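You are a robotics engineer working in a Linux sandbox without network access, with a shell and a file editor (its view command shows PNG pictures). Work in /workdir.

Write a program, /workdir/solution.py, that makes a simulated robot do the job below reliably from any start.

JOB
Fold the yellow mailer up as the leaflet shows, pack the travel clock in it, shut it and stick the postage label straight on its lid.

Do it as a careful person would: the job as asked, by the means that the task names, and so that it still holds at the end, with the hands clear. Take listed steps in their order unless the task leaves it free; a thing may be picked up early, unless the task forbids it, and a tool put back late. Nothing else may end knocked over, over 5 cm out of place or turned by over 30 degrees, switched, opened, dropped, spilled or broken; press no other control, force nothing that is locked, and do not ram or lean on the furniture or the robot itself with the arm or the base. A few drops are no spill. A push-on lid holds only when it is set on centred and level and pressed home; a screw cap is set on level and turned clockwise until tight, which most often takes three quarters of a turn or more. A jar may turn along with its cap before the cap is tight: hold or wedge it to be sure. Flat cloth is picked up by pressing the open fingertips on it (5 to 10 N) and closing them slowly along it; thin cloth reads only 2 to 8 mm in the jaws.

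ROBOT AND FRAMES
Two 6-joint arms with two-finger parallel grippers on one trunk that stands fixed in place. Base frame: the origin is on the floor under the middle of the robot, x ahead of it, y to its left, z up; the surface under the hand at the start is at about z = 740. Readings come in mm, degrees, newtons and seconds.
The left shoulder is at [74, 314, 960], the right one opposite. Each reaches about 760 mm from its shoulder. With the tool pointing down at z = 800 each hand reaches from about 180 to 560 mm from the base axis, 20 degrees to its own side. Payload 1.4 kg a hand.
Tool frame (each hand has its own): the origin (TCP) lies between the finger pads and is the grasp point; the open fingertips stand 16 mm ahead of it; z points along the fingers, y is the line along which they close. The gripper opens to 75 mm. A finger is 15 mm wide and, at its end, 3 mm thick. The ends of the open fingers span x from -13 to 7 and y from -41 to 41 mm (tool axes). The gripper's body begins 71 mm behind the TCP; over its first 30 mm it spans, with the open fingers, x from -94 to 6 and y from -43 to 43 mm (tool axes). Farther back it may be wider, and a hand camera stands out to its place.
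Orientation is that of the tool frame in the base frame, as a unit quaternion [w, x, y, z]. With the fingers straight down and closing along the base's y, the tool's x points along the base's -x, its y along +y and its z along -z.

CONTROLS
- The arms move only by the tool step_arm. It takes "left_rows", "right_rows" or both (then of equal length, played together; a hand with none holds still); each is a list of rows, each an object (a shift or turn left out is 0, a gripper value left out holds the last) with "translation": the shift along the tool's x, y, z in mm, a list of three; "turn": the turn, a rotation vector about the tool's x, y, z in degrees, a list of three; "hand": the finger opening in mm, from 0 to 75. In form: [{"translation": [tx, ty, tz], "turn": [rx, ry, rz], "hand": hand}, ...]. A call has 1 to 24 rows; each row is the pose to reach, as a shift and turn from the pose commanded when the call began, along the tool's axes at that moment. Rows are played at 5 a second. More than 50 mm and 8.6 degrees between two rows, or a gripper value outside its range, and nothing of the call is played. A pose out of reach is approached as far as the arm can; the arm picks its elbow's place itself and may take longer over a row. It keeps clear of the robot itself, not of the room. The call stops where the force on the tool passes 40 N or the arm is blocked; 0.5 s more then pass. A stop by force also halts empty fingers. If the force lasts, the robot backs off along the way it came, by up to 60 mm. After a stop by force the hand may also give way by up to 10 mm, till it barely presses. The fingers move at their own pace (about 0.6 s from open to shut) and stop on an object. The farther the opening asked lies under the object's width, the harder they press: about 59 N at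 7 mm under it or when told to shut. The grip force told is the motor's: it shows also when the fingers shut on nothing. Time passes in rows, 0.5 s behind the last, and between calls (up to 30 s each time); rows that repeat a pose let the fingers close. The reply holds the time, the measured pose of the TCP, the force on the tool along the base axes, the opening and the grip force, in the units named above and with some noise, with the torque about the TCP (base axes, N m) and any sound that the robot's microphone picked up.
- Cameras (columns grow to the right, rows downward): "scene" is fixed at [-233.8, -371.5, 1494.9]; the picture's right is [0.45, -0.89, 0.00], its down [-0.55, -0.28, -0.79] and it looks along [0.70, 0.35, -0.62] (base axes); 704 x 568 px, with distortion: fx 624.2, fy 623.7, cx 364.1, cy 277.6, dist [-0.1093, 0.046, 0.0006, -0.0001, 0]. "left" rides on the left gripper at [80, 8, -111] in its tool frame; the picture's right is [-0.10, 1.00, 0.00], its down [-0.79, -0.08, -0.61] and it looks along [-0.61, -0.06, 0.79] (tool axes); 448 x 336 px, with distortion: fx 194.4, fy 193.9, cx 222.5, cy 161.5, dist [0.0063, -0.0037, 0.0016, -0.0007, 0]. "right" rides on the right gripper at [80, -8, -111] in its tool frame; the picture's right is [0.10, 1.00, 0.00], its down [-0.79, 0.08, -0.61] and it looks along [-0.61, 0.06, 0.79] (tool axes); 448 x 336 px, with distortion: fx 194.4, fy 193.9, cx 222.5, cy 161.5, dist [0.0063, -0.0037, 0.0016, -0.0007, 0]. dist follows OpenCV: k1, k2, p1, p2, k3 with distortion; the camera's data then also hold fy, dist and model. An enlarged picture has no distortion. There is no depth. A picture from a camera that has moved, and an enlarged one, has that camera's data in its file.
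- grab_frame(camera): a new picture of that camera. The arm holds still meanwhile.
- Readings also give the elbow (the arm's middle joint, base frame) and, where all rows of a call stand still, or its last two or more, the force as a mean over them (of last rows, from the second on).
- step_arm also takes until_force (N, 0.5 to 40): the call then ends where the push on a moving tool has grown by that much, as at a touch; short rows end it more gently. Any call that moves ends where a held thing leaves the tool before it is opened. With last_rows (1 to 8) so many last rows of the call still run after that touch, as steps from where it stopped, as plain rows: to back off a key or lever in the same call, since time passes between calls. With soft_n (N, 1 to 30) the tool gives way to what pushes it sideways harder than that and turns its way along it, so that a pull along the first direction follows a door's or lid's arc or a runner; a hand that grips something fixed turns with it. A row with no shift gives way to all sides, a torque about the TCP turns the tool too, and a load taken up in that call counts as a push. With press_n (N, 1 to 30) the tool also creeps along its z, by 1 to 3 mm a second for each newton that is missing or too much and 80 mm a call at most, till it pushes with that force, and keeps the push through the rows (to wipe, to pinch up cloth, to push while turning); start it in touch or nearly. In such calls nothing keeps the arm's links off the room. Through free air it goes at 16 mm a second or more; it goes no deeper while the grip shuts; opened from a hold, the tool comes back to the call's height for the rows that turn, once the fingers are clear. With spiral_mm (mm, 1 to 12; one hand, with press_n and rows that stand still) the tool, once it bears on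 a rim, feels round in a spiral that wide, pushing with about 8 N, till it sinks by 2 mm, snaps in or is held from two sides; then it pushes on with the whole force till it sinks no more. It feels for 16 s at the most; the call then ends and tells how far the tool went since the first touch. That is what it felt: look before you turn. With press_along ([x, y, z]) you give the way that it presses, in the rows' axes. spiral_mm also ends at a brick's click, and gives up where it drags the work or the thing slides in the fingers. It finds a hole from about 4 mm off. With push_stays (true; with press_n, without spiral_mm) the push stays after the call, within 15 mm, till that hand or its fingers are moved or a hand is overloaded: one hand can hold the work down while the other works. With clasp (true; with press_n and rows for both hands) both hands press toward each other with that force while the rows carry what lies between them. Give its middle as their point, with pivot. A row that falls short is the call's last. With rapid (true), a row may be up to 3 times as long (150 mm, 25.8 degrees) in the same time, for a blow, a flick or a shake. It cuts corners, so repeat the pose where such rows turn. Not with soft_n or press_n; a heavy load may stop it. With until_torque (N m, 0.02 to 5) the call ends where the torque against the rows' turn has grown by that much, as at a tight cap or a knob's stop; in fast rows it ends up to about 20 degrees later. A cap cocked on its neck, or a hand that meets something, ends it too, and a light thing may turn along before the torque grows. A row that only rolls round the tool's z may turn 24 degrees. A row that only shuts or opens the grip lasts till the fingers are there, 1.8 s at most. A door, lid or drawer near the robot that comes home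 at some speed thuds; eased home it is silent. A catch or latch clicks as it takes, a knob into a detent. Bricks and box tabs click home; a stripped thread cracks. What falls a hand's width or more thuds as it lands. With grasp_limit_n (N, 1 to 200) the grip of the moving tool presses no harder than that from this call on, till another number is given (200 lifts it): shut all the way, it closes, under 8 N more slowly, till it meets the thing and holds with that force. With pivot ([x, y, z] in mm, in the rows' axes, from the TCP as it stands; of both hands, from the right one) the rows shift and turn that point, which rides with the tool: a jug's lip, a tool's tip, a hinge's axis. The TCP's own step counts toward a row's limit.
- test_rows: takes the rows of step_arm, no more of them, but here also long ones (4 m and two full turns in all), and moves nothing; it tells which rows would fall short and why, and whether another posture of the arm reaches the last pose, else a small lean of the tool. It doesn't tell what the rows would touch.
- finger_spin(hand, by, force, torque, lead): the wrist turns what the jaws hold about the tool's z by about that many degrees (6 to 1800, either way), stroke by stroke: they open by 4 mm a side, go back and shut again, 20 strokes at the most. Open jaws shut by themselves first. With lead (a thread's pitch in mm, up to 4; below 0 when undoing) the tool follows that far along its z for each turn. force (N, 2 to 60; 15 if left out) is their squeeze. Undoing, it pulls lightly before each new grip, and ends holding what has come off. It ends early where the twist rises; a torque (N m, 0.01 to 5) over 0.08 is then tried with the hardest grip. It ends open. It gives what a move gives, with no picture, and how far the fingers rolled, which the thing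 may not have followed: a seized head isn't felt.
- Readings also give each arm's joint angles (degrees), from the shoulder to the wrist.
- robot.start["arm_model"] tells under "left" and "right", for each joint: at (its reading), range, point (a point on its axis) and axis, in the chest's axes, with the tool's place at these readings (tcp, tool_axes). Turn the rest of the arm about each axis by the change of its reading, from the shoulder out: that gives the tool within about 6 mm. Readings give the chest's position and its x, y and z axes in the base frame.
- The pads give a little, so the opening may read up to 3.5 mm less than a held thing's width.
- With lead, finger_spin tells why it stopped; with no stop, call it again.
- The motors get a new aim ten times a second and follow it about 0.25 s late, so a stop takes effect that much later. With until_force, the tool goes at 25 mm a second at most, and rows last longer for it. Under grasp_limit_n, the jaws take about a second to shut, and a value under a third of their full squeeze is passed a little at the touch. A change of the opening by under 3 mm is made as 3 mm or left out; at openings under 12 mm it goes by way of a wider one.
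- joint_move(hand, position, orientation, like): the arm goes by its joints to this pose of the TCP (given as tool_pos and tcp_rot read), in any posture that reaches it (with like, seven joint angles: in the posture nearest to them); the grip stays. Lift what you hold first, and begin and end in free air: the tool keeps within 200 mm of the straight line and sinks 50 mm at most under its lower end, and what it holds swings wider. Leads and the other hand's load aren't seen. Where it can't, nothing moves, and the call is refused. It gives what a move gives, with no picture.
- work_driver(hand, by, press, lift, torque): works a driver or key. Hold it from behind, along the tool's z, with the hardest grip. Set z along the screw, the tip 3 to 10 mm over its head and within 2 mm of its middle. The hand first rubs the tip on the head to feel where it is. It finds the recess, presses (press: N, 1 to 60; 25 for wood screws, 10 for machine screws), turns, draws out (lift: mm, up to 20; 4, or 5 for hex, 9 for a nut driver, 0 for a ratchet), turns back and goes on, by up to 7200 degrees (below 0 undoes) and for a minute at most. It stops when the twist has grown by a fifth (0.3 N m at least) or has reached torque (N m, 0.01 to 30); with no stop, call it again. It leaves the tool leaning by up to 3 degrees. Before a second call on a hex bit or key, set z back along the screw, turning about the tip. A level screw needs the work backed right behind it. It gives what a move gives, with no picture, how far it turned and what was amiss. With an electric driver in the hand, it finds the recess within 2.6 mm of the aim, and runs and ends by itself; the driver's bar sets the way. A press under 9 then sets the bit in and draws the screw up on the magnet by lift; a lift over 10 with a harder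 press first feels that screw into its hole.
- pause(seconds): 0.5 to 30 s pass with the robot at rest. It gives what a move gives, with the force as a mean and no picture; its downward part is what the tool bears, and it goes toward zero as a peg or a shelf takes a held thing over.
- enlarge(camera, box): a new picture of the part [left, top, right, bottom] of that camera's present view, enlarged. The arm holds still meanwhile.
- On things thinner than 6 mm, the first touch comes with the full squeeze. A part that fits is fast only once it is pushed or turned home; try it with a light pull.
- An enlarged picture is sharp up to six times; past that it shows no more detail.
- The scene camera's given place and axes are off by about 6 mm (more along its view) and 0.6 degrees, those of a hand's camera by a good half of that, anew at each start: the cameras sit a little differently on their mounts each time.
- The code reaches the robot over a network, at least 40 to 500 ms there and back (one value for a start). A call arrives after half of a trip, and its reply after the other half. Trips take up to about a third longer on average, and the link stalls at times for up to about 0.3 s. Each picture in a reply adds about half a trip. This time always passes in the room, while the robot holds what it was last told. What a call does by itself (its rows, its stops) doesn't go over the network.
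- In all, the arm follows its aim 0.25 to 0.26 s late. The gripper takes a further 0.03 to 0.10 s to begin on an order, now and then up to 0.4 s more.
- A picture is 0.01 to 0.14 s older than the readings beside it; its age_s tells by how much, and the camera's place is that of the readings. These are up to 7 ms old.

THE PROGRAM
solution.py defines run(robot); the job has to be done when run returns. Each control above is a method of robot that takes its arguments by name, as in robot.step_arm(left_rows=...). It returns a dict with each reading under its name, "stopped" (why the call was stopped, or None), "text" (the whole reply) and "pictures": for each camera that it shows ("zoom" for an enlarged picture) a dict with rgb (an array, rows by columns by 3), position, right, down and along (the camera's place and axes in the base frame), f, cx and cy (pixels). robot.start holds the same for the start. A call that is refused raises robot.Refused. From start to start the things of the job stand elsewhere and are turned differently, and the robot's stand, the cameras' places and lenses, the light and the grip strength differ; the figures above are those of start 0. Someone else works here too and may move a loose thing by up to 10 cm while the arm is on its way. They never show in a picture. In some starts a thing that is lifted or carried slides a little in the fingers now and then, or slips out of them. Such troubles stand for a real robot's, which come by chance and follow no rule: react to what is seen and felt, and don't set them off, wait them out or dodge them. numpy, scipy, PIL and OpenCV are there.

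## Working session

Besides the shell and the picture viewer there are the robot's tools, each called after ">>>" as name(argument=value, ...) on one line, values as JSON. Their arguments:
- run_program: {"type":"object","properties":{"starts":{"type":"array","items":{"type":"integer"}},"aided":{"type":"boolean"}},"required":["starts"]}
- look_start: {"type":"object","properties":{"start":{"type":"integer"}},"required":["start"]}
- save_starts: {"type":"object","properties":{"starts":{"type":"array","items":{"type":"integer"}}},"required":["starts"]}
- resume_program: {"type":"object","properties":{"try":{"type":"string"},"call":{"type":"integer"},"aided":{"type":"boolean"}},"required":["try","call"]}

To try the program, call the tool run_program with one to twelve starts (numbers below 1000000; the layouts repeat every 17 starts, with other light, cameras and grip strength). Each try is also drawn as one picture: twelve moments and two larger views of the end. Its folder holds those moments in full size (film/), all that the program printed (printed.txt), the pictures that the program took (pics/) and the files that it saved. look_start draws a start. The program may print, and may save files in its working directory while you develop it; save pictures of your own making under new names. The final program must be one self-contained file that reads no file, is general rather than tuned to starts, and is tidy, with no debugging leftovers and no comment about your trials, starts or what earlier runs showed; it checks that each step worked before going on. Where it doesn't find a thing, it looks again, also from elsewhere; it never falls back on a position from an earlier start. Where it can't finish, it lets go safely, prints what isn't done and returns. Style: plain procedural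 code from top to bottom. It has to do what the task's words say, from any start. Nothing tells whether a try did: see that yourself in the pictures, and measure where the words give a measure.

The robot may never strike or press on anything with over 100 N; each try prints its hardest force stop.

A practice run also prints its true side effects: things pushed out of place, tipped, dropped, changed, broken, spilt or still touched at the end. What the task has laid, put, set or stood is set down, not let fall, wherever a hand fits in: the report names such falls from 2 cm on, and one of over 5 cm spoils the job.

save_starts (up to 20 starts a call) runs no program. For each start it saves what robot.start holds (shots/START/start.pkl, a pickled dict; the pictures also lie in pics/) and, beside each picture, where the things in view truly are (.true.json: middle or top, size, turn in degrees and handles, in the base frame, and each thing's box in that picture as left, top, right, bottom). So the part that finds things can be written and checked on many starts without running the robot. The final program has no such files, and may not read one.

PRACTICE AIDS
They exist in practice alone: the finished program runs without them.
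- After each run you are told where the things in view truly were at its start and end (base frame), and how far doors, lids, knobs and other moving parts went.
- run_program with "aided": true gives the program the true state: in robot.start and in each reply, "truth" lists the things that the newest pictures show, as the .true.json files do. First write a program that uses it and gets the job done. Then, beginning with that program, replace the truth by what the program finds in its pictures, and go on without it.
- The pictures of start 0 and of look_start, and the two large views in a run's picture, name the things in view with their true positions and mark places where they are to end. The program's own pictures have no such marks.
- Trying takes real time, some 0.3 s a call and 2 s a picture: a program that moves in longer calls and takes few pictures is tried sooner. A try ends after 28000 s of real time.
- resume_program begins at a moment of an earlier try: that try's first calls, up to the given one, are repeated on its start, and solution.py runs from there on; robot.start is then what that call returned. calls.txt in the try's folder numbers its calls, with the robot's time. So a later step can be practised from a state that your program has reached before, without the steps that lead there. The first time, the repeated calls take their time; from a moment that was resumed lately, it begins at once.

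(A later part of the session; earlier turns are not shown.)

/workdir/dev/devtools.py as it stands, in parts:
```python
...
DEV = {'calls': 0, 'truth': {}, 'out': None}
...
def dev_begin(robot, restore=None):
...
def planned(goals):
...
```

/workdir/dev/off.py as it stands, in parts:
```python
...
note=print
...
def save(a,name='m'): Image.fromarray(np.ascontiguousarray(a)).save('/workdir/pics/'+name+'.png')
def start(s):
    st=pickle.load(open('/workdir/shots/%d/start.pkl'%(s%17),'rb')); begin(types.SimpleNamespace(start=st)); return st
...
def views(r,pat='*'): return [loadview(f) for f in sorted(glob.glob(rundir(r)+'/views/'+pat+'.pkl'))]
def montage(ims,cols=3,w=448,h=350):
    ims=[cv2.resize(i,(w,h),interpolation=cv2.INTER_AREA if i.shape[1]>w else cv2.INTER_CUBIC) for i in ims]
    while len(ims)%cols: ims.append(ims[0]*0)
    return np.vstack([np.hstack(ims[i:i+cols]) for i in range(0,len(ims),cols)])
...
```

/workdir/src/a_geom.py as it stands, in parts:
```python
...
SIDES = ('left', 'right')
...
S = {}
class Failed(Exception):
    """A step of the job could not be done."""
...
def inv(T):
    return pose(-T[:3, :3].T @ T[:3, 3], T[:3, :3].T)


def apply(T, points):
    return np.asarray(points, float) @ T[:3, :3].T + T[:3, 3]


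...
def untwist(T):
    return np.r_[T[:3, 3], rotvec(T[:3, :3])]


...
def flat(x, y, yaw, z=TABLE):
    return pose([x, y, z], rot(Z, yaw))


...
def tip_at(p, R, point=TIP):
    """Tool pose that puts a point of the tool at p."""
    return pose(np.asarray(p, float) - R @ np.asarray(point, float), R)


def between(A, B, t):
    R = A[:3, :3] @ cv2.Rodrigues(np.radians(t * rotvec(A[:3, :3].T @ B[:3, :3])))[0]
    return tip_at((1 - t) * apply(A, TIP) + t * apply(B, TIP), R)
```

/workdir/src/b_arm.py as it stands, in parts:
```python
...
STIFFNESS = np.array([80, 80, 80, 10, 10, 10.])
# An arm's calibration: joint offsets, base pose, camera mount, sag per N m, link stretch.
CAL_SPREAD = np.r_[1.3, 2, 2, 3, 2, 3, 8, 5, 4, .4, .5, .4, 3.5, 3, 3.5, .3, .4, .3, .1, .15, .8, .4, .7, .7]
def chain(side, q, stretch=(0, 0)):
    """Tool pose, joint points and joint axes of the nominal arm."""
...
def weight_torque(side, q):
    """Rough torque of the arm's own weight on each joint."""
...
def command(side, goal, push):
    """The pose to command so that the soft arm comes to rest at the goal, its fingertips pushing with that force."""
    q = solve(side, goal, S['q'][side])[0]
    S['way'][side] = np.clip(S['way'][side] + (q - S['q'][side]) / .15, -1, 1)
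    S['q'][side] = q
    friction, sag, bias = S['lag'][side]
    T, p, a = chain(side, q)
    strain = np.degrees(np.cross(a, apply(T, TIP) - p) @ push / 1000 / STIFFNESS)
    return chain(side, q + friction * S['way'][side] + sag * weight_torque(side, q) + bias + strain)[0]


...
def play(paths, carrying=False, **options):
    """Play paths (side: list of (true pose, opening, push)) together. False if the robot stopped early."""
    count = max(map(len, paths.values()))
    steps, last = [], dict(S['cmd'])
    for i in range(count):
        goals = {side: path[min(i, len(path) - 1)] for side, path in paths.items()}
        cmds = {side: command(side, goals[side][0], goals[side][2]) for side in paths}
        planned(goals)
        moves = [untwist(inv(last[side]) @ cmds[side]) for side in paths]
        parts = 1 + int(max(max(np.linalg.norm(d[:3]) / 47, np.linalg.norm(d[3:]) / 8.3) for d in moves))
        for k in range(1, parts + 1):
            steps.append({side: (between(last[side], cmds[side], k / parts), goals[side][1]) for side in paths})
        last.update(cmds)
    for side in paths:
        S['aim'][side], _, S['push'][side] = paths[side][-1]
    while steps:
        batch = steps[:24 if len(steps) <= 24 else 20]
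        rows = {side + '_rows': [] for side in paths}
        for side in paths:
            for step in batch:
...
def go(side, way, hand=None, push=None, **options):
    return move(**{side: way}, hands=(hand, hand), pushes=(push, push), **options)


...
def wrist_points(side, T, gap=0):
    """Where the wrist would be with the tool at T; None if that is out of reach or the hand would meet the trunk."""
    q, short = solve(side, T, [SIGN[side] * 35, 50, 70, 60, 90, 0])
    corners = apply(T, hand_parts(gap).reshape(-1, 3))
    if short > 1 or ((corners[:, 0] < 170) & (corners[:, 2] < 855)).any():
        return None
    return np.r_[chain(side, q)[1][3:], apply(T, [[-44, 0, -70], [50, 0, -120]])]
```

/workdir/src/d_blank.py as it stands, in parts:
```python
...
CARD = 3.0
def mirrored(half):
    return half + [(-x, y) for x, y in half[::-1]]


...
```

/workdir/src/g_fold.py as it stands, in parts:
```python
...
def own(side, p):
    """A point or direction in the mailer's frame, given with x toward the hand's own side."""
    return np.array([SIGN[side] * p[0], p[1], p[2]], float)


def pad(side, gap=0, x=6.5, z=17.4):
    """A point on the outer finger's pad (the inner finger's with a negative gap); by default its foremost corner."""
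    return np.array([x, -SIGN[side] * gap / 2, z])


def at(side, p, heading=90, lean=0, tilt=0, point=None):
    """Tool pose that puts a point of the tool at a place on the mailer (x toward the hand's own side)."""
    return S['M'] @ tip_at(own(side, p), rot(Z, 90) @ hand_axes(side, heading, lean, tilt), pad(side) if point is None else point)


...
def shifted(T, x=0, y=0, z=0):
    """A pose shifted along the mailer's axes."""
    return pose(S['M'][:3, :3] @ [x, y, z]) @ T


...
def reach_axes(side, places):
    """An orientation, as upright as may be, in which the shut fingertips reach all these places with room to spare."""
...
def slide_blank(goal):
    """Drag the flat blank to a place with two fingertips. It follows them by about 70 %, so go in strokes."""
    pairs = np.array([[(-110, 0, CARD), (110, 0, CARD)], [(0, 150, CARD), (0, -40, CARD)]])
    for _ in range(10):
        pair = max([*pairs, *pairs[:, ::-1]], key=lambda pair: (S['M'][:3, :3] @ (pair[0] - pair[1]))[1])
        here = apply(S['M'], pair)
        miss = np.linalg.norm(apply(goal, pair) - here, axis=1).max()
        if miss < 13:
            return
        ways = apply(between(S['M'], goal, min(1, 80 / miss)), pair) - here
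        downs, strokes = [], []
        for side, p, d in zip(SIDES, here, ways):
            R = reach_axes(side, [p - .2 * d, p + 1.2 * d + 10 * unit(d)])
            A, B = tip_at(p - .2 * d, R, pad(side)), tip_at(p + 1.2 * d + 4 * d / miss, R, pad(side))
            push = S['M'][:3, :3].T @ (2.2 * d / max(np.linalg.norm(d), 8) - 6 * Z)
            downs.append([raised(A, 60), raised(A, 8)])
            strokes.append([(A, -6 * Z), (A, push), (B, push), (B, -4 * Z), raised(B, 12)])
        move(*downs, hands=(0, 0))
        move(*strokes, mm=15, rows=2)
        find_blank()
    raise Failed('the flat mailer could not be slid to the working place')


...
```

>>> run_program(starts=[0,9,10,7], aided=true)

```text
start 0: the program ran to its end; ended at 199 s after 147 calls; force stops 0; side effects: lp mailer lid is still touched; picture: runs/070_start0/film.png
truly, at the start (base frame, mm): yellow mailer middle [297.0, 98.0, 741.0], turned -72.0 degrees; travel clock middle [406.0, 403.0, 752.0], turned -163.0 degrees; yellow mailer inside top [300.0, 99.0, 743.0], turned -72.0 degrees; postage label middle [423.0, -301.0, 815.0], turned -68.0 degrees; letter box door of flat 8 middle [242.0, -546.0, 1007.0], turned to 0.0 degrees (shut 0.0, open 88.0); letter flap of flat 8 middle [242.0, -546.0, 1040.0], turned to -0.0 degrees (shut 0.0, open 80.0); letter box door of flat 7 middle [512.0, -546.0, 1007.0], turned to 0.0 degrees (shut 0.0, open 88.0); letter flap of flat 7 middle [512.0, -546.0, 1040.0], turned to -0.0 degrees (shut 0.0, open 80.0); label feeder middle [461.0, -285.0, 777.0], turned -68.0 degrees; yellow mailer left inner wall middle [246.0, 256.0, 741.0], turned to 0.0 degrees (shut 90.0, open 0.0); yellow mailer left wall top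 middle [254.0, 231.0, 741.0], turned to -0.0 degrees (shut 90.0, open 0.0); yellow mailer left outer wall middle [262.0, 205.0, 741.0], turned to -0.0 degrees (shut 90.0, open 0.0); yellow mailer left back ear middle [335.0, 222.0, 741.0], turned to 0.0 degrees (shut 90.0, open 0.0); yellow mailer left front ear middle [193.0, 177.0, 741.0], turned to -0.0 degrees (shut 90.0, open 0.0); yellow mailer left lid wing middle [412.0, 233.0, 741.0], turned to 0.0 degrees (shut 90.0, open 0.0); yellow mailer right inner wall middle [347.0, -61.0, 741.0], turned to 0.0 degrees (shut 90.0, open 0.0)
truly, at the end (base frame, mm): yellow mailer middle [342.0, 50.0, 742.0], turned -88.0 degrees; travel clock middle [406.0, 403.0, 752.0], turned -163.0 degrees; yellow mailer inside top [346.0, 50.0, 743.0], turned -88.0 degrees; postage label middle [423.0, -301.0, 815.0], turned -68.0 degrees; yellow mailer lid middle [491.0, 56.0, 741.0], turned to 0.0 degrees (shut 90.0, open 0.0); yellow mailer left lid wing middle [488.0, 150.0, 744.0], turned to 7.0 degrees (shut 90.0, open 0.0); yellow mailer right lid wing middle [496.0, -38.0, 742.0], turned to 0.1 degrees (shut 90.0, open 0.0); yellow mailer tuck flap middle [561.0, 58.0, 741.0], turned to 0.1 degrees (shut 90.0, open 0.0); yellow mailer back wall middle [417.0, 53.0, 741.0], turned to -0.0 degrees (shut 90.0, open 0.0); yellow mailer left back ear middle [411.0, 160.0, 742.0], turned to 0.0 degrees (shut 90.0, open 0.0); yellow mailer right back ear middle [420.0, -54.0, 742.0], turned to 0.1 degrees (shut 90.0, open 0.0); yellow mailer right outer wall middle [346.0, -62.0, 742.0], turned to 0.0 degrees (shut 90.0, open 0.0); yellow mailer left wall top middle [336.0, 190.0, 742.0], turned to 0.1 degrees (shut 90.0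, open 0.0); yellow mailer left outer wall middle [337.0, 162.0, 742.0], turned to -0.0 degrees (shut 90.0, open 0.0); yellow mailer left inner wall middle [335.0, 216.0, 742.0], turned to -0.0 degrees (shut 90.0, open 0.0); yellow mailer right wall top middle [347.0, -90.0, 742.0], turned to 0.1 degrees (shut 90.0, open 0.0)
truly, parts that move: letter box door of flat 8 turns from 0 (shut) to 88 (open) degrees: 0 at the start, 0 to 0 on the way, 0 at the end; letter flap of flat 8 turns from 0 (shut) to 80 (open) degrees: -0 at the start, -0 to -0 on the way, -0 at the end; letter box door of flat 7 turns from 0 (shut) to 88 (open) degrees: 0 at the start, 0 to 0 on the way, 0 at the end; letter flap of flat 7 turns from 0 (shut) to 80 (open) degrees: -0 at the start, -0 to -0 on the way, -0 at the end; yellow mailer left inner wall turns from 90 (shut) to 0 (open) degrees: 0 at the start, 0 to 0 on the way, -0 at the end; yellow mailer left wall top turns from 90 (shut) to 0 (open) degrees: -0 at the start, -0 to 0.2 on the way, 0.1 at the end; yellow mailer left outer wall turns from 90 (shut) to 0 (open) degrees: -0 at the start, -0 to -0 on the way, -0 at the end; yellow mailer left back ear turns from 90 (shut) to 0 (open) degrees: 0 at the start, 0 to 0 on the way, 0 at the end

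start 9: the program ran to its end; ended at 213 s after 151 calls; force stops 0; side effects: lp mailer lid is still touched; picture: runs/070_start9/film.png
truly, at the start (base frame, mm): yellow mailer middle [428.0, -49.0, 741.0], turned -89.0 degrees; travel clock middle [496.0, 345.0, 752.0], turned 95.0 degrees; yellow mailer inside top [432.0, -49.0, 743.0], turned -89.0 degrees; postage label middle [583.0, -326.0, 815.0], turned -109.0 degrees; letter box lock of flat 8 middle [292.0, -610.0, 990.0], turned to 0.0 degrees (shut 0.0, open 90.0); letter box door of flat 8 middle [392.0, -596.0, 1007.0], turned to 0.0 degrees (shut 0.0, open 88.0); letter flap of flat 8 middle [392.0, -596.0, 1040.0], turned to -0.0 degrees (shut 0.0, open 80.0); yellow mailer left front ear middle [351.0, 56.0, 741.0], turned to -0.0 degrees (shut 90.0, open 0.0); yellow mailer left inner wall middle [424.0, 117.0, 741.0], turned to 0.0 degrees (shut 90.0, open 0.0); yellow mailer left wall top middle [425.0, 91.0, 741.0], turned to -0.0 degrees (shut 90.0, open 0.0); yellow mailer left outer wall middle [425.0, 64.0, 741.0], turned to -0.0 degrees (shut 90.0, open 0.0); yellow mailer front wall middle [353.0, -51.0, 741.0], turned to 0.0 degrees (shut 90.0, open 0.0); yellow mailer left back ear middle [499.0, 60.0, 741.0], turned to 0.0 degrees (shut 90.0, open 0.0); yellow mailer back wall middle [503.0, -47.0, 741.0], turned to -0.0 degrees (shut 90.0, open 0.0); yellow mailer left lid wing middle [576.0, 49.0, 741.0], turned to 0.0 degrees (shut 90.0, open 0.0); yellow mailer right front ear middle [356.0, -158.0, 741.0], turned to -0.0 degrees (shut 90.0, open 0.0)
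truly, at the end (base frame, mm): yellow mailer middle [369.0, 54.0, 742.0], turned -90.0 degrees; travel clock middle [496.0, 345.0, 752.0], turned 95.0 degrees; yellow mailer inside top [373.0, 54.0, 743.0], turned -90.0 degrees; yellow mailer lid middle [518.0, 53.0, 741.0], turned to 0.0 degrees (shut 90.0, open 0.0); yellow mailer right lid wing middle [519.0, -41.0, 742.0], turned to 0.1 degrees (shut 90.0, open 0.0); yellow mailer left lid wing middle [520.0, 147.0, 741.0], turned to 0.0 degrees (shut 90.0, open 0.0); yellow mailer tuck flap middle [589.0, 52.0, 741.0], turned to 0.0 degrees (shut 90.0, open 0.0); yellow mailer back wall middle [445.0, 53.0, 741.0], turned to -0.0 degrees (shut 90.0, open 0.0); yellow mailer right back ear middle [442.0, -54.0, 742.0], turned to 0.1 degrees (shut 90.0, open 0.0); yellow mailer left back ear middle [444.0, 160.0, 742.0], turned to 0.0 degrees (shut 90.0, open 0.0); yellow mailer right outer wall middle [368.0, -59.0, 741.0], turned to 0.0 degrees (shut 90.0, open 0.0); yellow mailer left outer wall middle [370.0, 166.0, 742.0], turned to 0.0 degrees (shut 90.0, open 0.0); yellow mailer left wall top middle [370.0, 194.0, 742.0], turned to 0.2 degrees (shut 90.0, open 0.0); yellow mailer left inner wall middle [370.0, 220.0, 742.0], turned to -0.0 degrees (shut 90.0, open 0.0); yellow mailer right wall top middle [368.0, -86.0, 742.0], turned to 0.2 degrees (shut 90.0, open 0.0); yellow mailer right inner wall middle [368.0, -113.0, 742.0], turned to -0.0 degrees (shut 90.0, open 0.0)
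truly, parts that move: letter box lock of flat 8 turns from 0 (shut) to 90 (open) degrees: 0 at the start, 0 to 0 on the way, 0 at the end; letter box door of flat 8 turns from 0 (shut) to 88 (open) degrees: 0 at the start, 0 to 0 on the way, 0 at the end; letter flap of flat 8 turns from 0 (shut) to 80 (open) degrees: -0 at the start, -0 to -0 on the way, -0 at the end; yellow mailer left front ear turns from 90 (shut) to 0 (open) degrees: -0 at the start, -0 to -0 on the way, 0 at the end; yellow mailer left inner wall turns from 90 (shut) to 0 (open) degrees: 0 at the start, 0 to 0 on the way, -0 at the end; yellow mailer left wall top turns from 90 (shut) to 0 (open) degrees: -0 at the start, -0 to 0.2 on the way, 0.2 at the end; yellow mailer left outer wall turns from 90 (shut) to 0 (open) degrees: -0 at the start, -0 to -0 on the way, 0 at the end; yellow mailer front wall turns from 90 (shut) to 0 (open) degrees: 0 at the start, 0 to 0.1 on the way, 0.1 at the end

start 10: the program crashed; ended at 59 s after 40 calls; force stops 0; side effects: none; picture: runs/070_start10/film.png
truly, at the start (base frame, mm): yellow mailer middle [270.0, 215.0, 741.0], turned -96.0 degrees; travel clock middle [319.0, 456.0, 752.0], turned 26.0 degrees; yellow mailer inside top [274.0, 215.0, 743.0], turned -96.0 degrees; postage label middle [411.0, -120.0, 815.0], turned -87.0 degrees; yellow mailer right inner wall middle [252.0, 50.0, 741.0], turned to 0.0 degrees (shut 90.0, open 0.0); yellow mailer left wall top middle [285.0, 354.0, 741.0], turned to -0.0 degrees (shut 90.0, open 0.0); yellow mailer left outer wall middle [282.0, 327.0, 741.0], turned to -0.0 degrees (shut 90.0, open 0.0); yellow mailer left front ear middle [208.0, 329.0, 741.0], turned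 to -0.0 degrees (shut 90.0, open 0.0); yellow mailer left inner wall middle [288.0, 381.0, 741.0], turned to 0.0 degrees (shut 90.0, open 0.0); yellow mailer right wall top middle [255.0, 76.0, 741.0], turned to 0.0 degrees (shut 90.0, open 0.0); yellow mailer right outer wall middle [258.0, 103.0, 741.0], turned to -0.0 degrees (shut 90.0, open 0.0); yellow mailer right back ear middle [332.0, 101.0, 741.0], turned to 0.0 degrees (shut 90.0, open 0.0); yellow mailer left back ear middle [355.0, 314.0, 741.0], turned to 0.0 degrees (shut 90.0, open 0.0); yellow mailer front wall middle [195.0, 223.0, 741.0], turned to 0.0 degrees (shut 90.0, open 0.0); yellow mailer right front ear middle [185.0, 117.0, 741.0], turned to -0.0 degrees (shut 90.0, open 0.0); yellow mailer right lid wing middle [410.0, 106.0, 741.0], turned to 0.0 degrees (shut 90.0, open 0.0)
truly, at the end (base frame, mm): yellow mailer middle [270.0, 215.0, 741.0], turned -96.0 degrees; travel clock middle [319.0, 456.0, 752.0], turned 26.0 degrees; yellow mailer inside top [274.0, 215.0, 743.0], turned -96.0 degrees; postage label middle [411.0, -120.0, 815.0], turned -87.0 degrees; yellow mailer back wall middle [345.0, 207.0, 741.0], turned to -0.0 degrees (shut 90.0, open 0.0); yellow mailer left outer wall middle [282.0, 327.0, 741.0], turned to -0.0 degrees (shut 90.0, open 0.0); yellow mailer left back ear middle [355.0, 314.0, 741.0], turned to 0.0 degrees (shut 90.0, open 0.0); yellow mailer left wall top middle [285.0, 354.0, 741.0], turned to -0.0 degrees (shut 90.0, open 0.0); yellow mailer front wall middle [195.0, 223.0, 741.0], turned to 0.0 degrees (shut 90.0, open 0.0); label feeder middle [452.0, -118.0, 777.0], turned -87.0 degrees; yellow mailer left front ear middle [208.0, 329.0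, 741.0], turned to -0.0 degrees (shut 90.0, open 0.0); yellow mailer left inner wall middle [288.0, 381.0, 741.0], turned to 0.0 degrees (shut 90.0, open 0.0); yellow mailer lid middle [419.0, 199.0, 741.0], turned to -0.0 degrees (shut 90.0, open 0.0); yellow mailer left lid wing middle [430.0, 293.0, 741.0], turned to 0.0 degrees (shut 90.0, open 0.0); yellow mailer right outer wall middle [258.0, 103.0, 741.0], turned to -0.0 degrees (shut 90.0, open 0.0); yellow mailer right back ear middle [332.0, 101.0, 741.0], turned to 0.0 degrees (shut 90.0, open 0.0)
truly, parts that move: yellow mailer right inner wall turns from 90 (shut) to 0 (open) degrees: 0 at the start, 0 to 0 on the way, 0 at the end; yellow mailer left wall top turns from 90 (shut) to 0 (open) degrees: -0 at the start, -0 to -0 on the way, -0 at the end; yellow mailer left outer wall turns from 90 (shut) to 0 (open) degrees: -0 at the start, -0 to -0 on the way, -0 at the end; yellow mailer left front ear turns from 90 (shut) to 0 (open) degrees: -0 at the start, -0 to -0 on the way, -0 at the end; yellow mailer left inner wall turns from 90 (shut) to 0 (open) degrees: 0 at the start, 0 to 0 on the way, 0 at the end; yellow mailer right wall top turns from 90 (shut) to 0 (open) degrees: 0 at the start, 0 to 0 on the way, 0 at the end; yellow mailer right outer wall turns from 90 (shut) to 0 (open) degrees: -0 at the start, -0 to -0 on the way, -0 at the end; yellow mailer right back ear turns from 90 (shut) to 0 (open) degrees: 0 at the start, 0 to 0 on the way, 0 at the end
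Traceback (most recent call last):
  File "solution.py", line 1936, in run
    prepare_table()
    ~~~~~~~~~~~~~^^
  File "solution.py", line 1583, in prepare_table
    slide_blank(flat(x - 15, y, -90))
    ~~~~~~~~~~~^^^^^^^^^^^^^^^^^^^^^^
  File "solution.py", line 1749, in g
    r = f(*a, **k)
  File "solution.py", line 970, in slide_blank
    R = reach_axes(side, [p - .2 * d, p + 1.2 * d + 10 * unit(d)])
  File "solution.py", line 955, in reach_axes
    raise Failed('a place is out of reach of the %s hand' % side)
<run_path>.Failed: a place is out of reach of the right hand

start 7: the program crashed; ended at 135 s after 86 calls; force stops 0; side effects: none; picture: runs/070_start7/film.png
truly, at the start (base frame, mm): yellow mailer middle [334.0, 7.0, 741.0], turned 6.0 degrees; travel clock middle [397.0, 360.0, 752.0], turned 127.0 degrees; yellow mailer inside top [334.0, 11.0, 743.0], turned 6.0 degrees; postage label middle [414.0, -267.0, 815.0], turned -68.0 degrees; yellow mailer front wall middle [342.0, -68.0, 741.0], turned to 0.0 degrees (shut 90.0, open 0.0); yellow mailer left front ear middle [235.0, -78.0, 741.0], turned to -0.0 degrees (shut 90.0, open 0.0); yellow mailer left outer wall middle [222.0, -4.0, 741.0], turned to -0.0 degrees (shut 90.0, open 0.0); yellow mailer right front ear middle [448.0, -56.0, 741.0], turned to -0.0 degrees (shut 90.0, open 0.0); yellow mailer lid middle [319.0, 156.0, 741.0], turned to -0.0 degrees (shut 90.0, open 0.0); yellow mailer left wall top middle [195.0, -7.0, 741.0], turned to -0.0 degrees (shut 90.0, open 0.0); label feeder middle [452.0, -252.0, 777.0], turned -68.0 degrees; yellow mailer back wall middle [327.0, 82.0, 741.0], turned to -0.0 degrees (shut 90.0, open 0.0); yellow mailer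 left lid wing middle [225.0, 147.0, 741.0], turned to 0.0 degrees (shut 90.0, open 0.0); yellow mailer tuck flap middle [312.0, 226.0, 741.0], turned to 0.0 degrees (shut 90.0, open 0.0); yellow mailer left inner wall middle [169.0, -10.0, 741.0], turned to -0.0 degrees (shut 90.0, open 0.0); yellow mailer right outer wall middle [446.0, 18.0, 741.0], turned to -0.0 degrees (shut 90.0, open 0.0)
truly, at the end (base frame, mm): yellow mailer middle [336.0, 52.0, 742.0], turned -79.0 degrees; travel clock middle [397.0, 360.0, 752.0], turned 127.0 degrees; yellow mailer inside top [339.0, 52.0, 743.0], turned -79.0 degrees; postage label middle [414.0, -267.0, 815.0], turned -68.0 degrees; yellow mailer left inner wall middle [303.0, 215.0, 742.0], turned to 0.0 degrees (shut 90.0, open 0.0); yellow mailer left wall top middle [308.0, 189.0, 742.0], turned to 0.3 degrees (shut 90.0, open 0.0); yellow mailer left outer wall middle [313.0, 162.0, 742.0], turned to -0.0 degrees (shut 90.0, open 0.0); yellow mailer left front ear middle [242.0, 142.0, 742.0], turned to 0.1 degrees (shut 90.0, open 0.0); yellow mailer right inner wall middle [368.0, -112.0, 742.0], turned to -0.0 degrees (shut 90.0, open 0.0); yellow mailer right front ear middle [284.0, -68.0, 742.0], turned to 0.1 degrees (shut 90.0, open 0.0); yellow mailer left back ear middle [387.0, 171.0, 742.0], turned to 0.1 degrees (shut 90.0, open 0.0); yellow mailer right wall top middle [363.0, -86.0, 742.0], turned to 0.7 degrees (shut 90.0, open 0.0); label feeder middle [452.0, -252.0, 777.0], turned -68.0 degrees; yellow mailer right outer wall middle [358.0, -59.0, 742.0], turned to 0.0 degrees (shut 90.0, open 0.0); yellow mailer left lid wing middle [465.0, 173.0, 742.0], turned to 0.5 degrees (shut 90.0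, open 0.0); yellow mailer front wall middle [262.0, 37.0, 742.0], turned to 0.1 degrees (shut 90.0, open 0.0)
truly, parts that move: yellow mailer front wall turns from 90 (shut) to 0 (open) degrees: 0 at the start, 0 to 0.1 on the way, 0.1 at the end; yellow mailer left front ear turns from 90 (shut) to 0 (open) degrees: -0 at the start, -0 to 0.1 on the way, 0.1 at the end; yellow mailer left outer wall turns from 90 (shut) to 0 (open) degrees: -0 at the start, -0 to 0.1 on the way, -0 at the end; yellow mailer right front ear turns from 90 (shut) to 0 (open) degrees: -0 at the start, -0 to 0.1 on the way, 0.1 at the end; yellow mailer lid turns from 90 (shut) to 0 (open) degrees: -0 at the start, -0 to -0 on the way, 0 at the end; yellow mailer left wall top turns from 90 (shut) to 0 (open) degrees: -0 at the start, -0 to 0.3 on the way, 0.3 at the end; yellow mailer back wall turns from 90 (shut) to 0 (open) degrees: -0 at the start, -0.1 to 0.1 on the way, -0 at the end; yellow mailer left lid wing turns from 90 (shut) to 0 (open) degrees: 0 at the start, 0 to 0.5 on the way, 0.5 at the end
Traceback (most recent call last):
  File "solution.py", line 1936, in run
    prepare_table()
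    ~~~~~~~~~~~~~^^
  File "solution.py", line 1583, in prepare_table
    slide_blank(flat(x - 15, y, -90))
    ~~~~~~~~~~~^^^^^^^^^^^^^^^^^^^^^^
  File "solution.py", line 1749, in g
    r = f(*a, **k)
  File "solution.py", line 978, in slide_blank
    raise Failed('the flat mailer could not be slid to the working place')
<run_path>.Failed: the flat mailer could not be slid to the working place
```

```bash
cd /workdir && for s in 0 9 7 10; do ./nt 70 $s | grep -E '^(cal|sights|place|found|STOP)' | cut -c1-150| tr '\n' ';'; echo; echo; done; for s in 0 9; do ./nt 70 $s | grep -B6 -A200 '^ready' | sed 's/R(.*o[0-9.]* //; s/ o[0-9.]* / /; s/ t[0-9]* / /' | awk '/VARIANT/{print;next} {printf "%s ",$0}' | cut -c1-700; done
```

```text
found [281.19 102.09] -74.6;sights [(4, 2), (4, 2)];cal 79 115 [308.99  96.32 740.  ] -72.24320276752931 [-0.2  -0.61  0.97 -2.16  0.2   2.25] [-0.48 -2.85  1.83 -3.47 -0.71  2.28];found [307.03  96.91] -72.1;place 0.0 19.58979586269882 142.71026757746233 365.0 50;found [353.82  49.7 ] -87.2;found [352.74  49.31] -87.3;sights [(11, 2), (11, 2)];cal 108 199 [350.7   53.84 740.  ] -87.38130290583035 [-0.24 -0.62  0.39 -2.03  0.75  2.02] [-0.2  -0.75  0.42 -2.66 -2.27  3.06];

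found [416.02 -59.36] -87.0;sights [(4, 2), (4, 2)];cal 62 115 [416.54 -58.05 740.  ] -89.12584136210961 [-0.12  1.47 -0.82  6.9   0.1   0.16] [-0.32 -1.19  0.77 -2.11  0.37  2.09];found [411.91 -57.33] -89.0;place 307.57011495530605 -21.9408206022882 139.06078998691083 365.0 50;found [377.05  14.56] -90.4;found [353.68  47.06] -90.6;found [354.63  48.32] -90.3;sights [(11, 2), (11, 2)];cal 122 199 [357.21  59.61 740.  ] -88.85264417849655 [-1.13 -0.15  0.3   6.34  0.33  0.38] [ 1.29 -0.78  0.75 -2.04  0.62  1.67];

found [345.8   19.84] 7.7;sights [(4, 2), (4, 2)];cal 31 115 [345.02  18.63 740.  ] 7.00629252189564 [-1.81 -1.02  0.89 -0.49 -2.16 -2.63] [ 0.77 -0.94  0.88 -0.67 -1.23 -1.36];found [343.4   20.25] 6.7;place 0.0 63.264949495841364 114.3104002000403 365.0 63.264949495841364;STOPPED None row 5 (row 5: the arm would meet the other arm; short by 16.0 mm and 0.0 degrees);found [347.48  19.44] 7.2;STOPPED stopped in row 5 (left hand): the arm was blocked (hand on something outside); the commanded pose is now the measured one ;found [346.15  19.84] 7.2;STOPPED None row 5 (row 5: the arm would meet the other arm; short by 18.0 mm and 0.0 degrees);found [346.97  18.12] 7.3;STOPPED None row 3 (row 3: the arm would meet the other arm; short by 7.0 mm and 1.0 degrees);found [349.1    9.42] 7.9;found [349.26  31.7 ] -8.4;found [352.35  45.17] -21.2;found [353.7   54.81] -34.5;found [353.71  62.28] -44.3;found [348.85  64.29] -70.3;found [345.96  66.75] -77.3;

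found [267.63 197.66] -92.7;sights [(4, 2), (4, 2)];cal 112 115 [267.55 198.81 740.  ] -96.1081669130803 [ 1.57 -0.31 -0.23  1.17  3.05 -1.34] [-0.62 -1.09  1.27  2.28  0.04 -2.9 ];found [264.16 200.25] -96.0;place 0.0 185.3534671289816 186.42208237649157 365.0 185.3534671289816;

#103 L(-128 152 6) e(0 -2 -2) f(0 0 1)  |   #104 L(-128 152 0) e(0 -2 0) f(0 0 0)  |   #105 L(-129 152 0) e(-1 -2 0) f(0 0 -3)  |   #106 L(-129 152 -1) e(-1 -2 -1) f(0 0 -6)  |   #107 L(-130 152 -1) e(-2 -2 -1) f(1 0 -10)  |   #108 L(-128 149 14) e(0 -5 -6) f(0 1 2)  |   ready 108 #109 L(-123 152 7) e(1 -2 -1) f(0 0 0)  |   #110 L(-115 152 0) e(2 -2 0) f(6 0 -2)  |   #112 L(-114 152 1) e(4 -2 1) f(6 1 -2)  | lw=6  #114 L(-111 153 2) e(5 -1 2) f(6 1 -1)  | lw=9  #116 L(-109 154 13) e(2 0 -2) f(2 -1 3)  | lw=26  #117 L(-131 157 57) e(0 3 2) f(0 0 0)  | lw=9  VARIANT 0 rest 8.8
#118 L(-152 166 23) e(0 1 0) f(0 0 0)  | lw=6  #119 L(-123 153 7) e(1 -1 -1) f(0 0 0)  |   #120 L(-115 152 0) e(3 -2 0) f(6 0 -6)  |   #121 L(-114 152 1) e(4 -2 1) f(6 0 -5)  | lw=11  #122 L(-110 153 1) e(6 -1 1) f(5 0 -1)  | lw=13  #123 L(-107 154 13) e(4 0 -2) f(1 -1 4)  | lw=29  #124 L(-131 156 56) e(0 2 1) f(0 0 0)  | lw=10  VARIANT 1 rest 10.2
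#125 L(-151 166 22) e(1 1 -1) f(0 0 0)  | lw=7  #126 L(-123 155 7) e(1 1 -1) f(0 0 0)  |   #127 L(-117 153 0) e(0 -1 0) f(6 0 -6)  |   #128 L(-116 152 1) e(2 -2 1) f(6 1 -5)  | lw=11  #129 L(-109 153 2) e(6 -1 2) f(5 0 -2)  | lw=14  #130 L(-104 154 16) e(7 0 1) f(1 -1 3)  | lw=36  #131 L(-131 156 56) e(0 2 1) f(0 0 0)  | lw=14  VARIANT 2 rest 14.4
#132 L(-152 166 23) e(0 1 0) f(0 0 0)  | lw=8  #133 L(-124 155 8) e(0 1 0) f(0 0 0)  |   #134 L(-112 156 1) e(6 2 1) f(5 0 -2)  |   #135 L(-109 156 14) e(7 2 2) f(5 0 1)  | lw=27  #136 L(-135 154 51) e(1 0 -1) f(0 0 0)  | lw=12  VARIANT 3 rest 11.8
#137 L(-151 167 24) e(1 2 1) f(0 0 0)  | lw=7  #138 L(-124 151 8) e(0 -3 0) f(1 1 -1)  |   #139 L(-112 148 1) e(6 -6 1) f(7 2 -5)  |   #140 L(-105 150 14) e(11 -4 2) f(4 0 1)  | lw=33  #141 L(-137 157 52) e(-1 3 0) f(0 0 1)  | lw=12  VARIANT 4 rest 12.3
#142 L(-153 166 23) e(-1 1 0) f(0 0 0)  | lw=7  #143 L(-124 152 8) e(0 -2 0) f(0 0 0)  |   #144 L(-113 152 2) e(5 -2 2) f(6 1 -4)  |   #145 L(-110 153 13) e(6 -1 1) f(5 1 1)  M 342 50 742 y-88 t0 | lw=22  #146 L(-136 156 53) e(-1 2 1) f(0 0 0)  | lw=11  VARIANT 5 rest 11.4
#147 L(-153 164 22) e(-1 -1 -1) f(0 0 0)  | lw=7  
#113 L(-129 155 5) e(-1 1 -3) f(0 0 1)  |   #114 L(-129 154 3) e(-1 0 3) f(0 0 -1)  |   #115 L(-130 154 3) e(-2 0 3) f(0 0 -4)  |   #116 L(-130 154 2) e(-2 0 2) f(0 0 -7)  |   #117 L(-131 154 1) e(-3 0 1) f(0 0 -10)  |   #118 L(-129 151 15) e(-1 -3 -5) f(0 1 1)  |   ready 118 #119 L(-125 154 10) e(-1 0 2) f(0 0 -1)  |   #120 L(-109 153 4) e(9 -1 4) f(5 0 -3)  |   #122 L(-113 140 1) e(5 -14 1) f(6 3 -4)  M 369 54 742 y-90 t0 | lw=6  #124 L(-110 143 1) e(6 -11 1) f(9 6 -5)  | lw=7  #126 L(-111 143 6) e(0 -11 -9) f(3 0 3)  | lw=12  #127 L(-130 156 54) e(1 2 -1) f(-1 -1 2)  | lw=0  VARIANT 0 rest 0.1
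#128 L(-125 154 8) e(-1 0 0) f(0 0 0)  |   #129 L(-111 154 2) e(7 0 2) f(5 0 -7)  |   #130 L(-114 140 -1) e(4 -14 -1) f(6 3 -7)  |   #131 L(-112 147 0) e(4 -7 0) f(7 4 -5)  |   #132 L(-99 152 19) e(12 -2 4) f(1 0 1)  |   #133 L(-131 156 55) e(0 2 0) f(-1 -1 1)  |   VARIANT 1 rest 0.4
#134 L(-125 155 8) e(-1 1 0) f(0 0 0)  |   #135 L(-111 153 3) e(7 -1 3) f(5 0 -7)  |   #136 L(-113 144 0) e(5 -10 0) f(6 2 -5)  |   #137 L(-111 151 0) e(4 -3 0) f(6 1 -2)  |   #138 L(-95 156 23) e(16 2 8) f(1 -1 1)  |   #139 L(-130 156 56) e(1 2 1) f(0 0 1)  |   VARIANT 2 rest 0.1
#140 L(-125 154 8) e(-1 0 0) f(0 0 0)  |   #141 L(-109 154 2) e(9 0 2) f(5 0 -3)  |   #142 L(-108 154 10) e(8 0 -2) f(4 -1 2)  | lw=9  #143 L(-136 153 51) e(0 -1 -1) f(0 0 0)  | lw=0  VARIANT 3 rest 0.2
#144 L(-124 153 9) e(0 -1 1) f(1 1 -1)  |   #145 L(-112 153 1) e(6 -1 1) f(5 0 -2)  |   #146 L(-85 154 25) e(31 0 13) f(1 0 0)  |   #147 L(-135 154 51) e(0 0 -1) f(-1 -1 1)  |   VARIANT 4 rest 0.5
#148 L(-125 155 9) e(-1 1 1) f(0 0 0)  |   #149 L(-112 156 0) e(6 2 0) f(5 -1 -1)  |   #150 L(-111 157 8) e(5 3 -4) f(4 -1 3)  | lw=8  #151 L(-136 155 51) e(0 1 -1) f(0 0 1)  | lw=0  VARIANT 5 rest 0.0
```

```bash
cd /workdir && python3 - <<'E'
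import sys; sys.path.insert(0,'/workdir/dev')
from off import *
ims=[]
for r in ('70_0','70_9'):
    ims+=[v['rgb'][::-1,::-1] for v in views(r)[-3:]]
save(montage(ims,3,400,300))
E
```

```text
(no output)
```

View /workdir/pics/m.png

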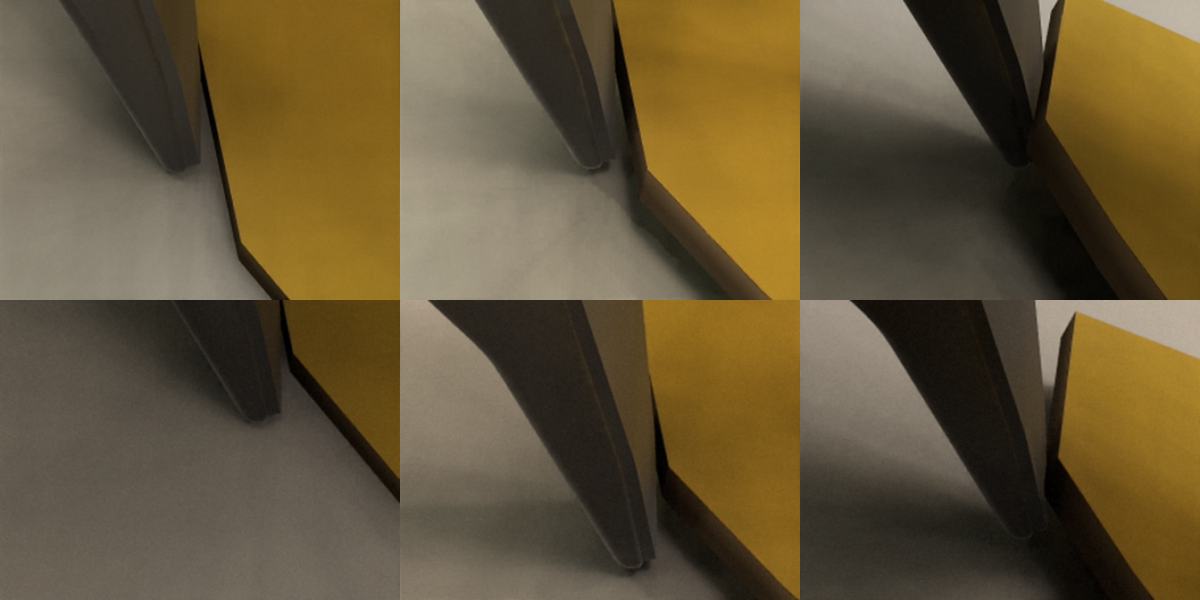

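```bash
cd /workdir && python3 - <<'E'
p='src/b_arm.py'; s=open(p).read()
s=s.replace('''    """The pose to command so that the soft arm comes to rest at the goal, its fingertips pushing with that force."""''','''    """The joint angles to command so that the soft arm comes to rest at the goal, its fingertips pushing with that force."""''')
s=s.replace("    return chain(side, q + friction * S['way'][side] + sag * weight_torque(side, q) + bias + strain)[0]\n","    return q + friction * S['way'][side] + sag * weight_torque(side, q) + bias + strain\n")
old=s[s.index("    count = max(map(len, paths.values()))"):s.index("        moves = [untwist(inv(last[side])")]
new='''    goals = [{side: path[min(i, len(path) - 1)] for side, path in paths.items()} for i in range(max(map(len, paths.values())))]
    angles, steps, last = [], [], dict(S['cmd'])
    for goal in goals:
        angles.append({side: command(side, goal[side][0], goal[side][2]) for side in paths})
        planned(goal)
    for goal, q, later in zip(goals, angles, angles[1:] + angles[-1:]):
        cmds = {side: chain(side, q[side] + WRIST_LEAD * (later[side] - q[side]))[0] for side in paths}
'''
s=s.replace(old,new).replace("k / parts), goals[side][1])","k / parts), goal[side][1])")
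s=s.replace("# An arm's calibration:","# The soft wrist joints trail the others, so they are commanded ahead by this share of a row.\nWRIST_LEAD = np.array([0, 0, 0, .44, .44, .44])\n# An arm's calibration:")
open(p,'w').write(s)
p='src/g_fold.py'; s=open(p).read()
old=s[s.index("    raise Failed('a place is out of reach of the %s hand' % side)"):s.index("            A, B = tip_at(p - .2 * d")]
new='''    return None


def touch_spots(goal):
    """For each hand a spot on the flat blank, far from the other hand's, with its way to the goal and the hand's orientation."""
    spots = [(x, y, CARD) for x, y in mirrored([(115, 0), (165, 0), (105, 75), (60, -70), (55, 150), (30, 205)])]
    here, there, middle = apply(S['M'], spots), apply(goal, spots), apply(S['M'], [0, 50, 0])

    def rank(pair):
        apart = min(here[pair[0], 1] - here[pair[1], 1], there[pair[0], 1] - there[pair[1], 1], 215)
        return .2 * np.linalg.norm(here[pair] - middle, axis=1).sum() + .3 * np.linalg.norm(here[pair].mean(0) - middle) - apart
    for pair in sorted(map(list, np.ndindex(len(spots), len(spots))), key=rank)[:14]:
        turns = [reach_axes(side, [1.2 * here[k] - .2 * there[k], 1.35 * there[k] - .35 * here[k]]) for side, k in zip(SIDES, pair)]
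        if all(R is not None for R in turns):
            return zip(SIDES, here[pair], there[pair] - here[pair], turns)
    raise Failed('the flat mailer is out of reach')


def slide_blank(goal):
    """Drag the flat blank to a place with two fingertips. It follows them by about 70 %, so go in strokes."""
    marks = [(-110, 0, 0), (110, 0, 0), (0, 150, 0)]
    for _ in range(14):
        miss = np.linalg.norm(apply(goal, marks) - apply(S['M'], marks), axis=1).max()
        if miss < 14:
            return
        downs, strokes = [], []
        for side, p, d, R in touch_spots(between(S['M'], goal, min(1, 80 / miss))):
'''
s=s.replace(old,new)
open(p,'w').write(s)
E
cat > /tmp/s1.py <<'E'
import sys; sys.path.insert(0,'/workdir/dev')
from off import *
start(0)
for k,(x,y,a,gy) in enumerate([(297,98,-72,50),(463,-58,-99,50),(453,-25,-84,50),(422,139,-104,100),(437,10,-120,30),(317,93,-110,100),(282,45,-92,160),(334,7,6,63),(394,2,-104,50),(428,-49,-89,50),(265,200,-96,190),(457,163,-62,50),(368,-20,-113,50),(302,71,-58,100),(427,30,-95,100),(339,125,-121,100),(342,1,-77,30)]):
    S['M']=flat(x,y,a); goal=flat(350,gy,-90); marks=[(-110,0,0),(110,0,0),(0,150,0)]; t=time.time(); o=''
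    while 1:
        miss=np.linalg.norm(apply(goal,marks)-apply(S['M'],marks),axis=1).max()
        if miss<14: break
        g=between(S['M'],goal,min(1,80/miss))
        for side,p,d,R in touch_spots(g): o+='%s(%d,%d l%d h%d)'%(side[0],*apply(inv(S['M']),p)[:2].round(),round(np.degrees(np.arccos(-R[2,2]))),abs(round(np.degrees(np.arctan2(-R[0,1],R[1,1])))))
        S['M']=g; o+=' '
    print(k,o,round(time.time()-t,1))
E
python3 /tmp/s1.py
cat > dev/x.py <<'E'
def variant(lead,rows,l0,d=2.5,turn=14,t=12):
    side,x,y,gap='left',116.8,157,40
    inward=-X; WRIST_LEAD[3:]=lead
    def st(past,z,lean=l0,tilt=t,turn=turn,dy=0):
        return at(side,np.array([x,y+dy,z])+past*inward,turn,lean,tilt,pad(side,gap))
    P=own(side,6*inward)
    go(side,[st(-9,50),st(-7,8)],gap)
    go(side,[st(-7,-1),st(2,-1),(st(-1,0),P-2.5*Z)],mm=4,rows=2)
    go(side,[(st(-1,0,25),P-(d-1.5)*Z)],rows=rows)
    go(side,[(st(1,1,38,26,0),P)],rows=rows)
    go(side,[S['aim'][side],shifted(S['aim'][side],-20,0,5),shifted(S['aim'][side],-20,0,40)],rows=2)
    note('VARIANT',lead,rows,l0,'rest',DEV['truth']['yellow mailer left lid wing']['now'])
def run(robot):
    dev_begin(robot,('070_start9','ready')); DEV['step']=.7
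    DEV['point']={'left':pad('left',40),'right':pad('right')}
    for a in ((0,1,0),(.44,1,0),(.7,1,0),(0,8,0),(.44,8,0),(.44,5,6),(.7,5,6),(.44,5,6,4),(.44,5,6,2.5,20,20)): variant(*a)
E
./mk x
```

```text
0 l(-105,75 l10 h30)r(115,0 l10 h30) l(-105,75 l10 h30)r(115,0 l10 h30)  0.1
1 l(-115,0 l10 h30)r(105,75 l10 h30) l(-115,0 l10 h30)r(105,75 l10 h30)  0.1
2 l(-105,75 l10 h30)r(115,0 l10 h30) l(-115,0 l10 h30)r(105,75 l10 h30)  0.1
3 l(-115,0 l10 h30)r(105,75 l10 h30) l(-105,75 l10 h30)r(115,0 l10 h30)  0.1
4 l(-115,0 l10 h30)r(105,75 l10 h30) l(-115,0 l10 h30)r(105,75 l10 h30)  0.1
5 l(-115,0 l10 h30)r(105,75 l10 h30)  0.0
6 l(-105,75 l10 h30)r(115,0 l10 h85) l(-105,75 l10 h30)r(115,0 l10 h60)  0.1
7 l(-55,150 l10 h85)r(60,-70 l10 h30) l(-55,150 l10 h30)r(115,0 l10 h30) l(-105,75 l10 h30)r(115,0 l10 h30)  0.1
8 l(-115,0 l10 h30)r(105,75 l10 h30)  0.0
9 l(-105,75 l10 h30)r(115,0 l10 h30) l(-105,75 l10 h30)r(115,0 l10 h30)  0.1
10 l(-115,0 l10 h85)r(105,75 l22 h60) l(-105,75 l10 h30)r(115,0 l10 h30)  0.2
11 l(-105,75 l10 h30)r(115,0 l34 h30) l(-105,75 l10 h30)r(115,0 l10 h30) l(-105,75 l10 h30)r(115,0 l10 h30)  0.2
12 l(-115,0 l10 h30)r(105,75 l10 h30) l(-115,0 l10 h30)r(105,75 l10 h30)  0.1
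13 l(-105,75 l10 h60)r(115,0 l10 h30) l(-105,75 l10 h30)r(115,0 l10 h30)  0.1
14 l(-115,0 l10 h30)r(105,75 l10 h30) l(-115,0 l10 h30)r(105,75 l10 h30)  0.1
15 l(-115,0 l10 h30)r(105,75 l10 h30)  0.0
16 l(-105,75 l10 h30)r(115,0 l10 h30)  0.0
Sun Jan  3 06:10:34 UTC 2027
```

>>> resume_program(try="070_start9", call=118, aided=true)

```text
start 9: the program ran to its end; ended at 253 s after 45 calls; force stops 0; side effects: lp mailer lid is still touched; picture: runs/071_start9/film.png
truly, at the start (base frame, mm): yellow mailer middle [428.0, -49.0, 741.0], turned -89.0 degrees; travel clock middle [496.0, 345.0, 752.0], turned 95.0 degrees; yellow mailer inside top [432.0, -49.0, 743.0], turned -89.0 degrees; postage label middle [583.0, -326.0, 815.0], turned -109.0 degrees; letter box lock of flat 8 middle [292.0, -610.0, 990.0], turned to 0.0 degrees (shut 0.0, open 90.0); letter box door of flat 8 middle [392.0, -596.0, 1007.0], turned to 0.0 degrees (shut 0.0, open 88.0); letter flap of flat 8 middle [392.0, -596.0, 1040.0], turned to -0.0 degrees (shut 0.0, open 80.0); yellow mailer left front ear middle [351.0, 56.0, 741.0], turned to -0.0 degrees (shut 90.0, open 0.0); yellow mailer left inner wall middle [424.0, 117.0, 741.0], turned to 0.0 degrees (shut 90.0, open 0.0); yellow mailer left wall top middle [425.0, 91.0, 741.0], turned to -0.0 degrees (shut 90.0, open 0.0); yellow mailer left outer wall middle [425.0, 64.0, 741.0], turned to -0.0 degrees (shut 90.0, open 0.0); yellow mailer front wall middle [353.0, -51.0, 741.0], turned to 0.0 degrees (shut 90.0, open 0.0); yellow mailer left back ear middle [499.0, 60.0, 741.0], turned to 0.0 degrees (shut 90.0, open 0.0); yellow mailer back wall middle [503.0, -47.0, 741.0], turned to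 -0.0 degrees (shut 90.0, open 0.0); yellow mailer left lid wing middle [576.0, 49.0, 741.0], turned to 0.0 degrees (shut 90.0, open 0.0); yellow mailer right front ear middle [356.0, -158.0, 741.0], turned to -0.0 degrees (shut 90.0, open 0.0)
truly, at the end (base frame, mm): yellow mailer middle [370.0, 54.0, 742.0], turned -91.0 degrees; travel clock middle [496.0, 345.0, 752.0], turned 95.0 degrees; yellow mailer inside top [374.0, 54.0, 743.0], turned -91.0 degrees; postage label middle [583.0, -326.0, 815.0], turned -109.0 degrees; yellow mailer lid middle [519.0, 52.0, 741.0], turned to 0.0 degrees (shut 90.0, open 0.0); yellow mailer right lid wing middle [519.0, -42.0, 742.0], turned to 0.1 degrees (shut 90.0, open 0.0); yellow mailer left lid wing middle [522.0, 146.0, 741.0], turned to 0.0 degrees (shut 90.0, open 0.0); yellow mailer tuck flap middle [589.0, 51.0, 742.0], turned to 0.1 degrees (shut 90.0, open 0.0); yellow mailer back wall middle [445.0, 53.0, 741.0], turned to -0.0 degrees (shut 90.0, open 0.0); yellow mailer left back ear middle [445.0, 160.0, 742.0], turned to 0.0 degrees (shut 90.0, open 0.0); yellow mailer right back ear middle [442.0, -54.0, 742.0], turned to 0.1 degrees (shut 90.0, open 0.0); yellow mailer left outer wall middle [371.0, 167.0, 742.0], turned to 0.0 degrees (shut 90.0, open 0.0); yellow mailer left wall top middle [372.0, 194.0, 742.0], turned to 0.2 degrees (shut 90.0, open 0.0); yellow mailer right outer wall middle [368.0, -58.0, 742.0], turned to 0.0 degrees (shut 90.0, open 0.0); yellow mailer left inner wall middle [372.0, 221.0, 742.0], turned to -0.0 degrees (shut 90.0, open 0.0); yellow mailer right wall top middle [368.0, -85.0, 742.0], turned to 0.2 degrees (shut 90.0, open 0.0)
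truly, parts that move: letter box lock of flat 8 turns from 0 (shut) to 90 (open) degrees: 0 at the start, 0 to 0 on the way, 0 at the end; letter box door of flat 8 turns from 0 (shut) to 88 (open) degrees: 0 at the start, 0 to 0 on the way, 0 at the end; letter flap of flat 8 turns from 0 (shut) to 80 (open) degrees: -0 at the start, -0 to -0 on the way, -0 at the end; yellow mailer left front ear turns from 90 (shut) to 0 (open) degrees: -0 at the start, -0 to -0 on the way, 0 at the end; yellow mailer left inner wall turns from 90 (shut) to 0 (open) degrees: 0 at the start, 0 to 0 on the way, -0 at the end; yellow mailer left wall top turns from 90 (shut) to 0 (open) degrees: -0 at the start, -0 to 0.2 on the way, 0.2 at the end; yellow mailer left outer wall turns from 90 (shut) to 0 (open) degrees: -0 at the start, -0 to -0 on the way, 0 at the end; yellow mailer front wall turns from 90 (shut) to 0 (open) degrees: 0 at the start, 0 to 0.1 on the way, 0.1 at the end
```

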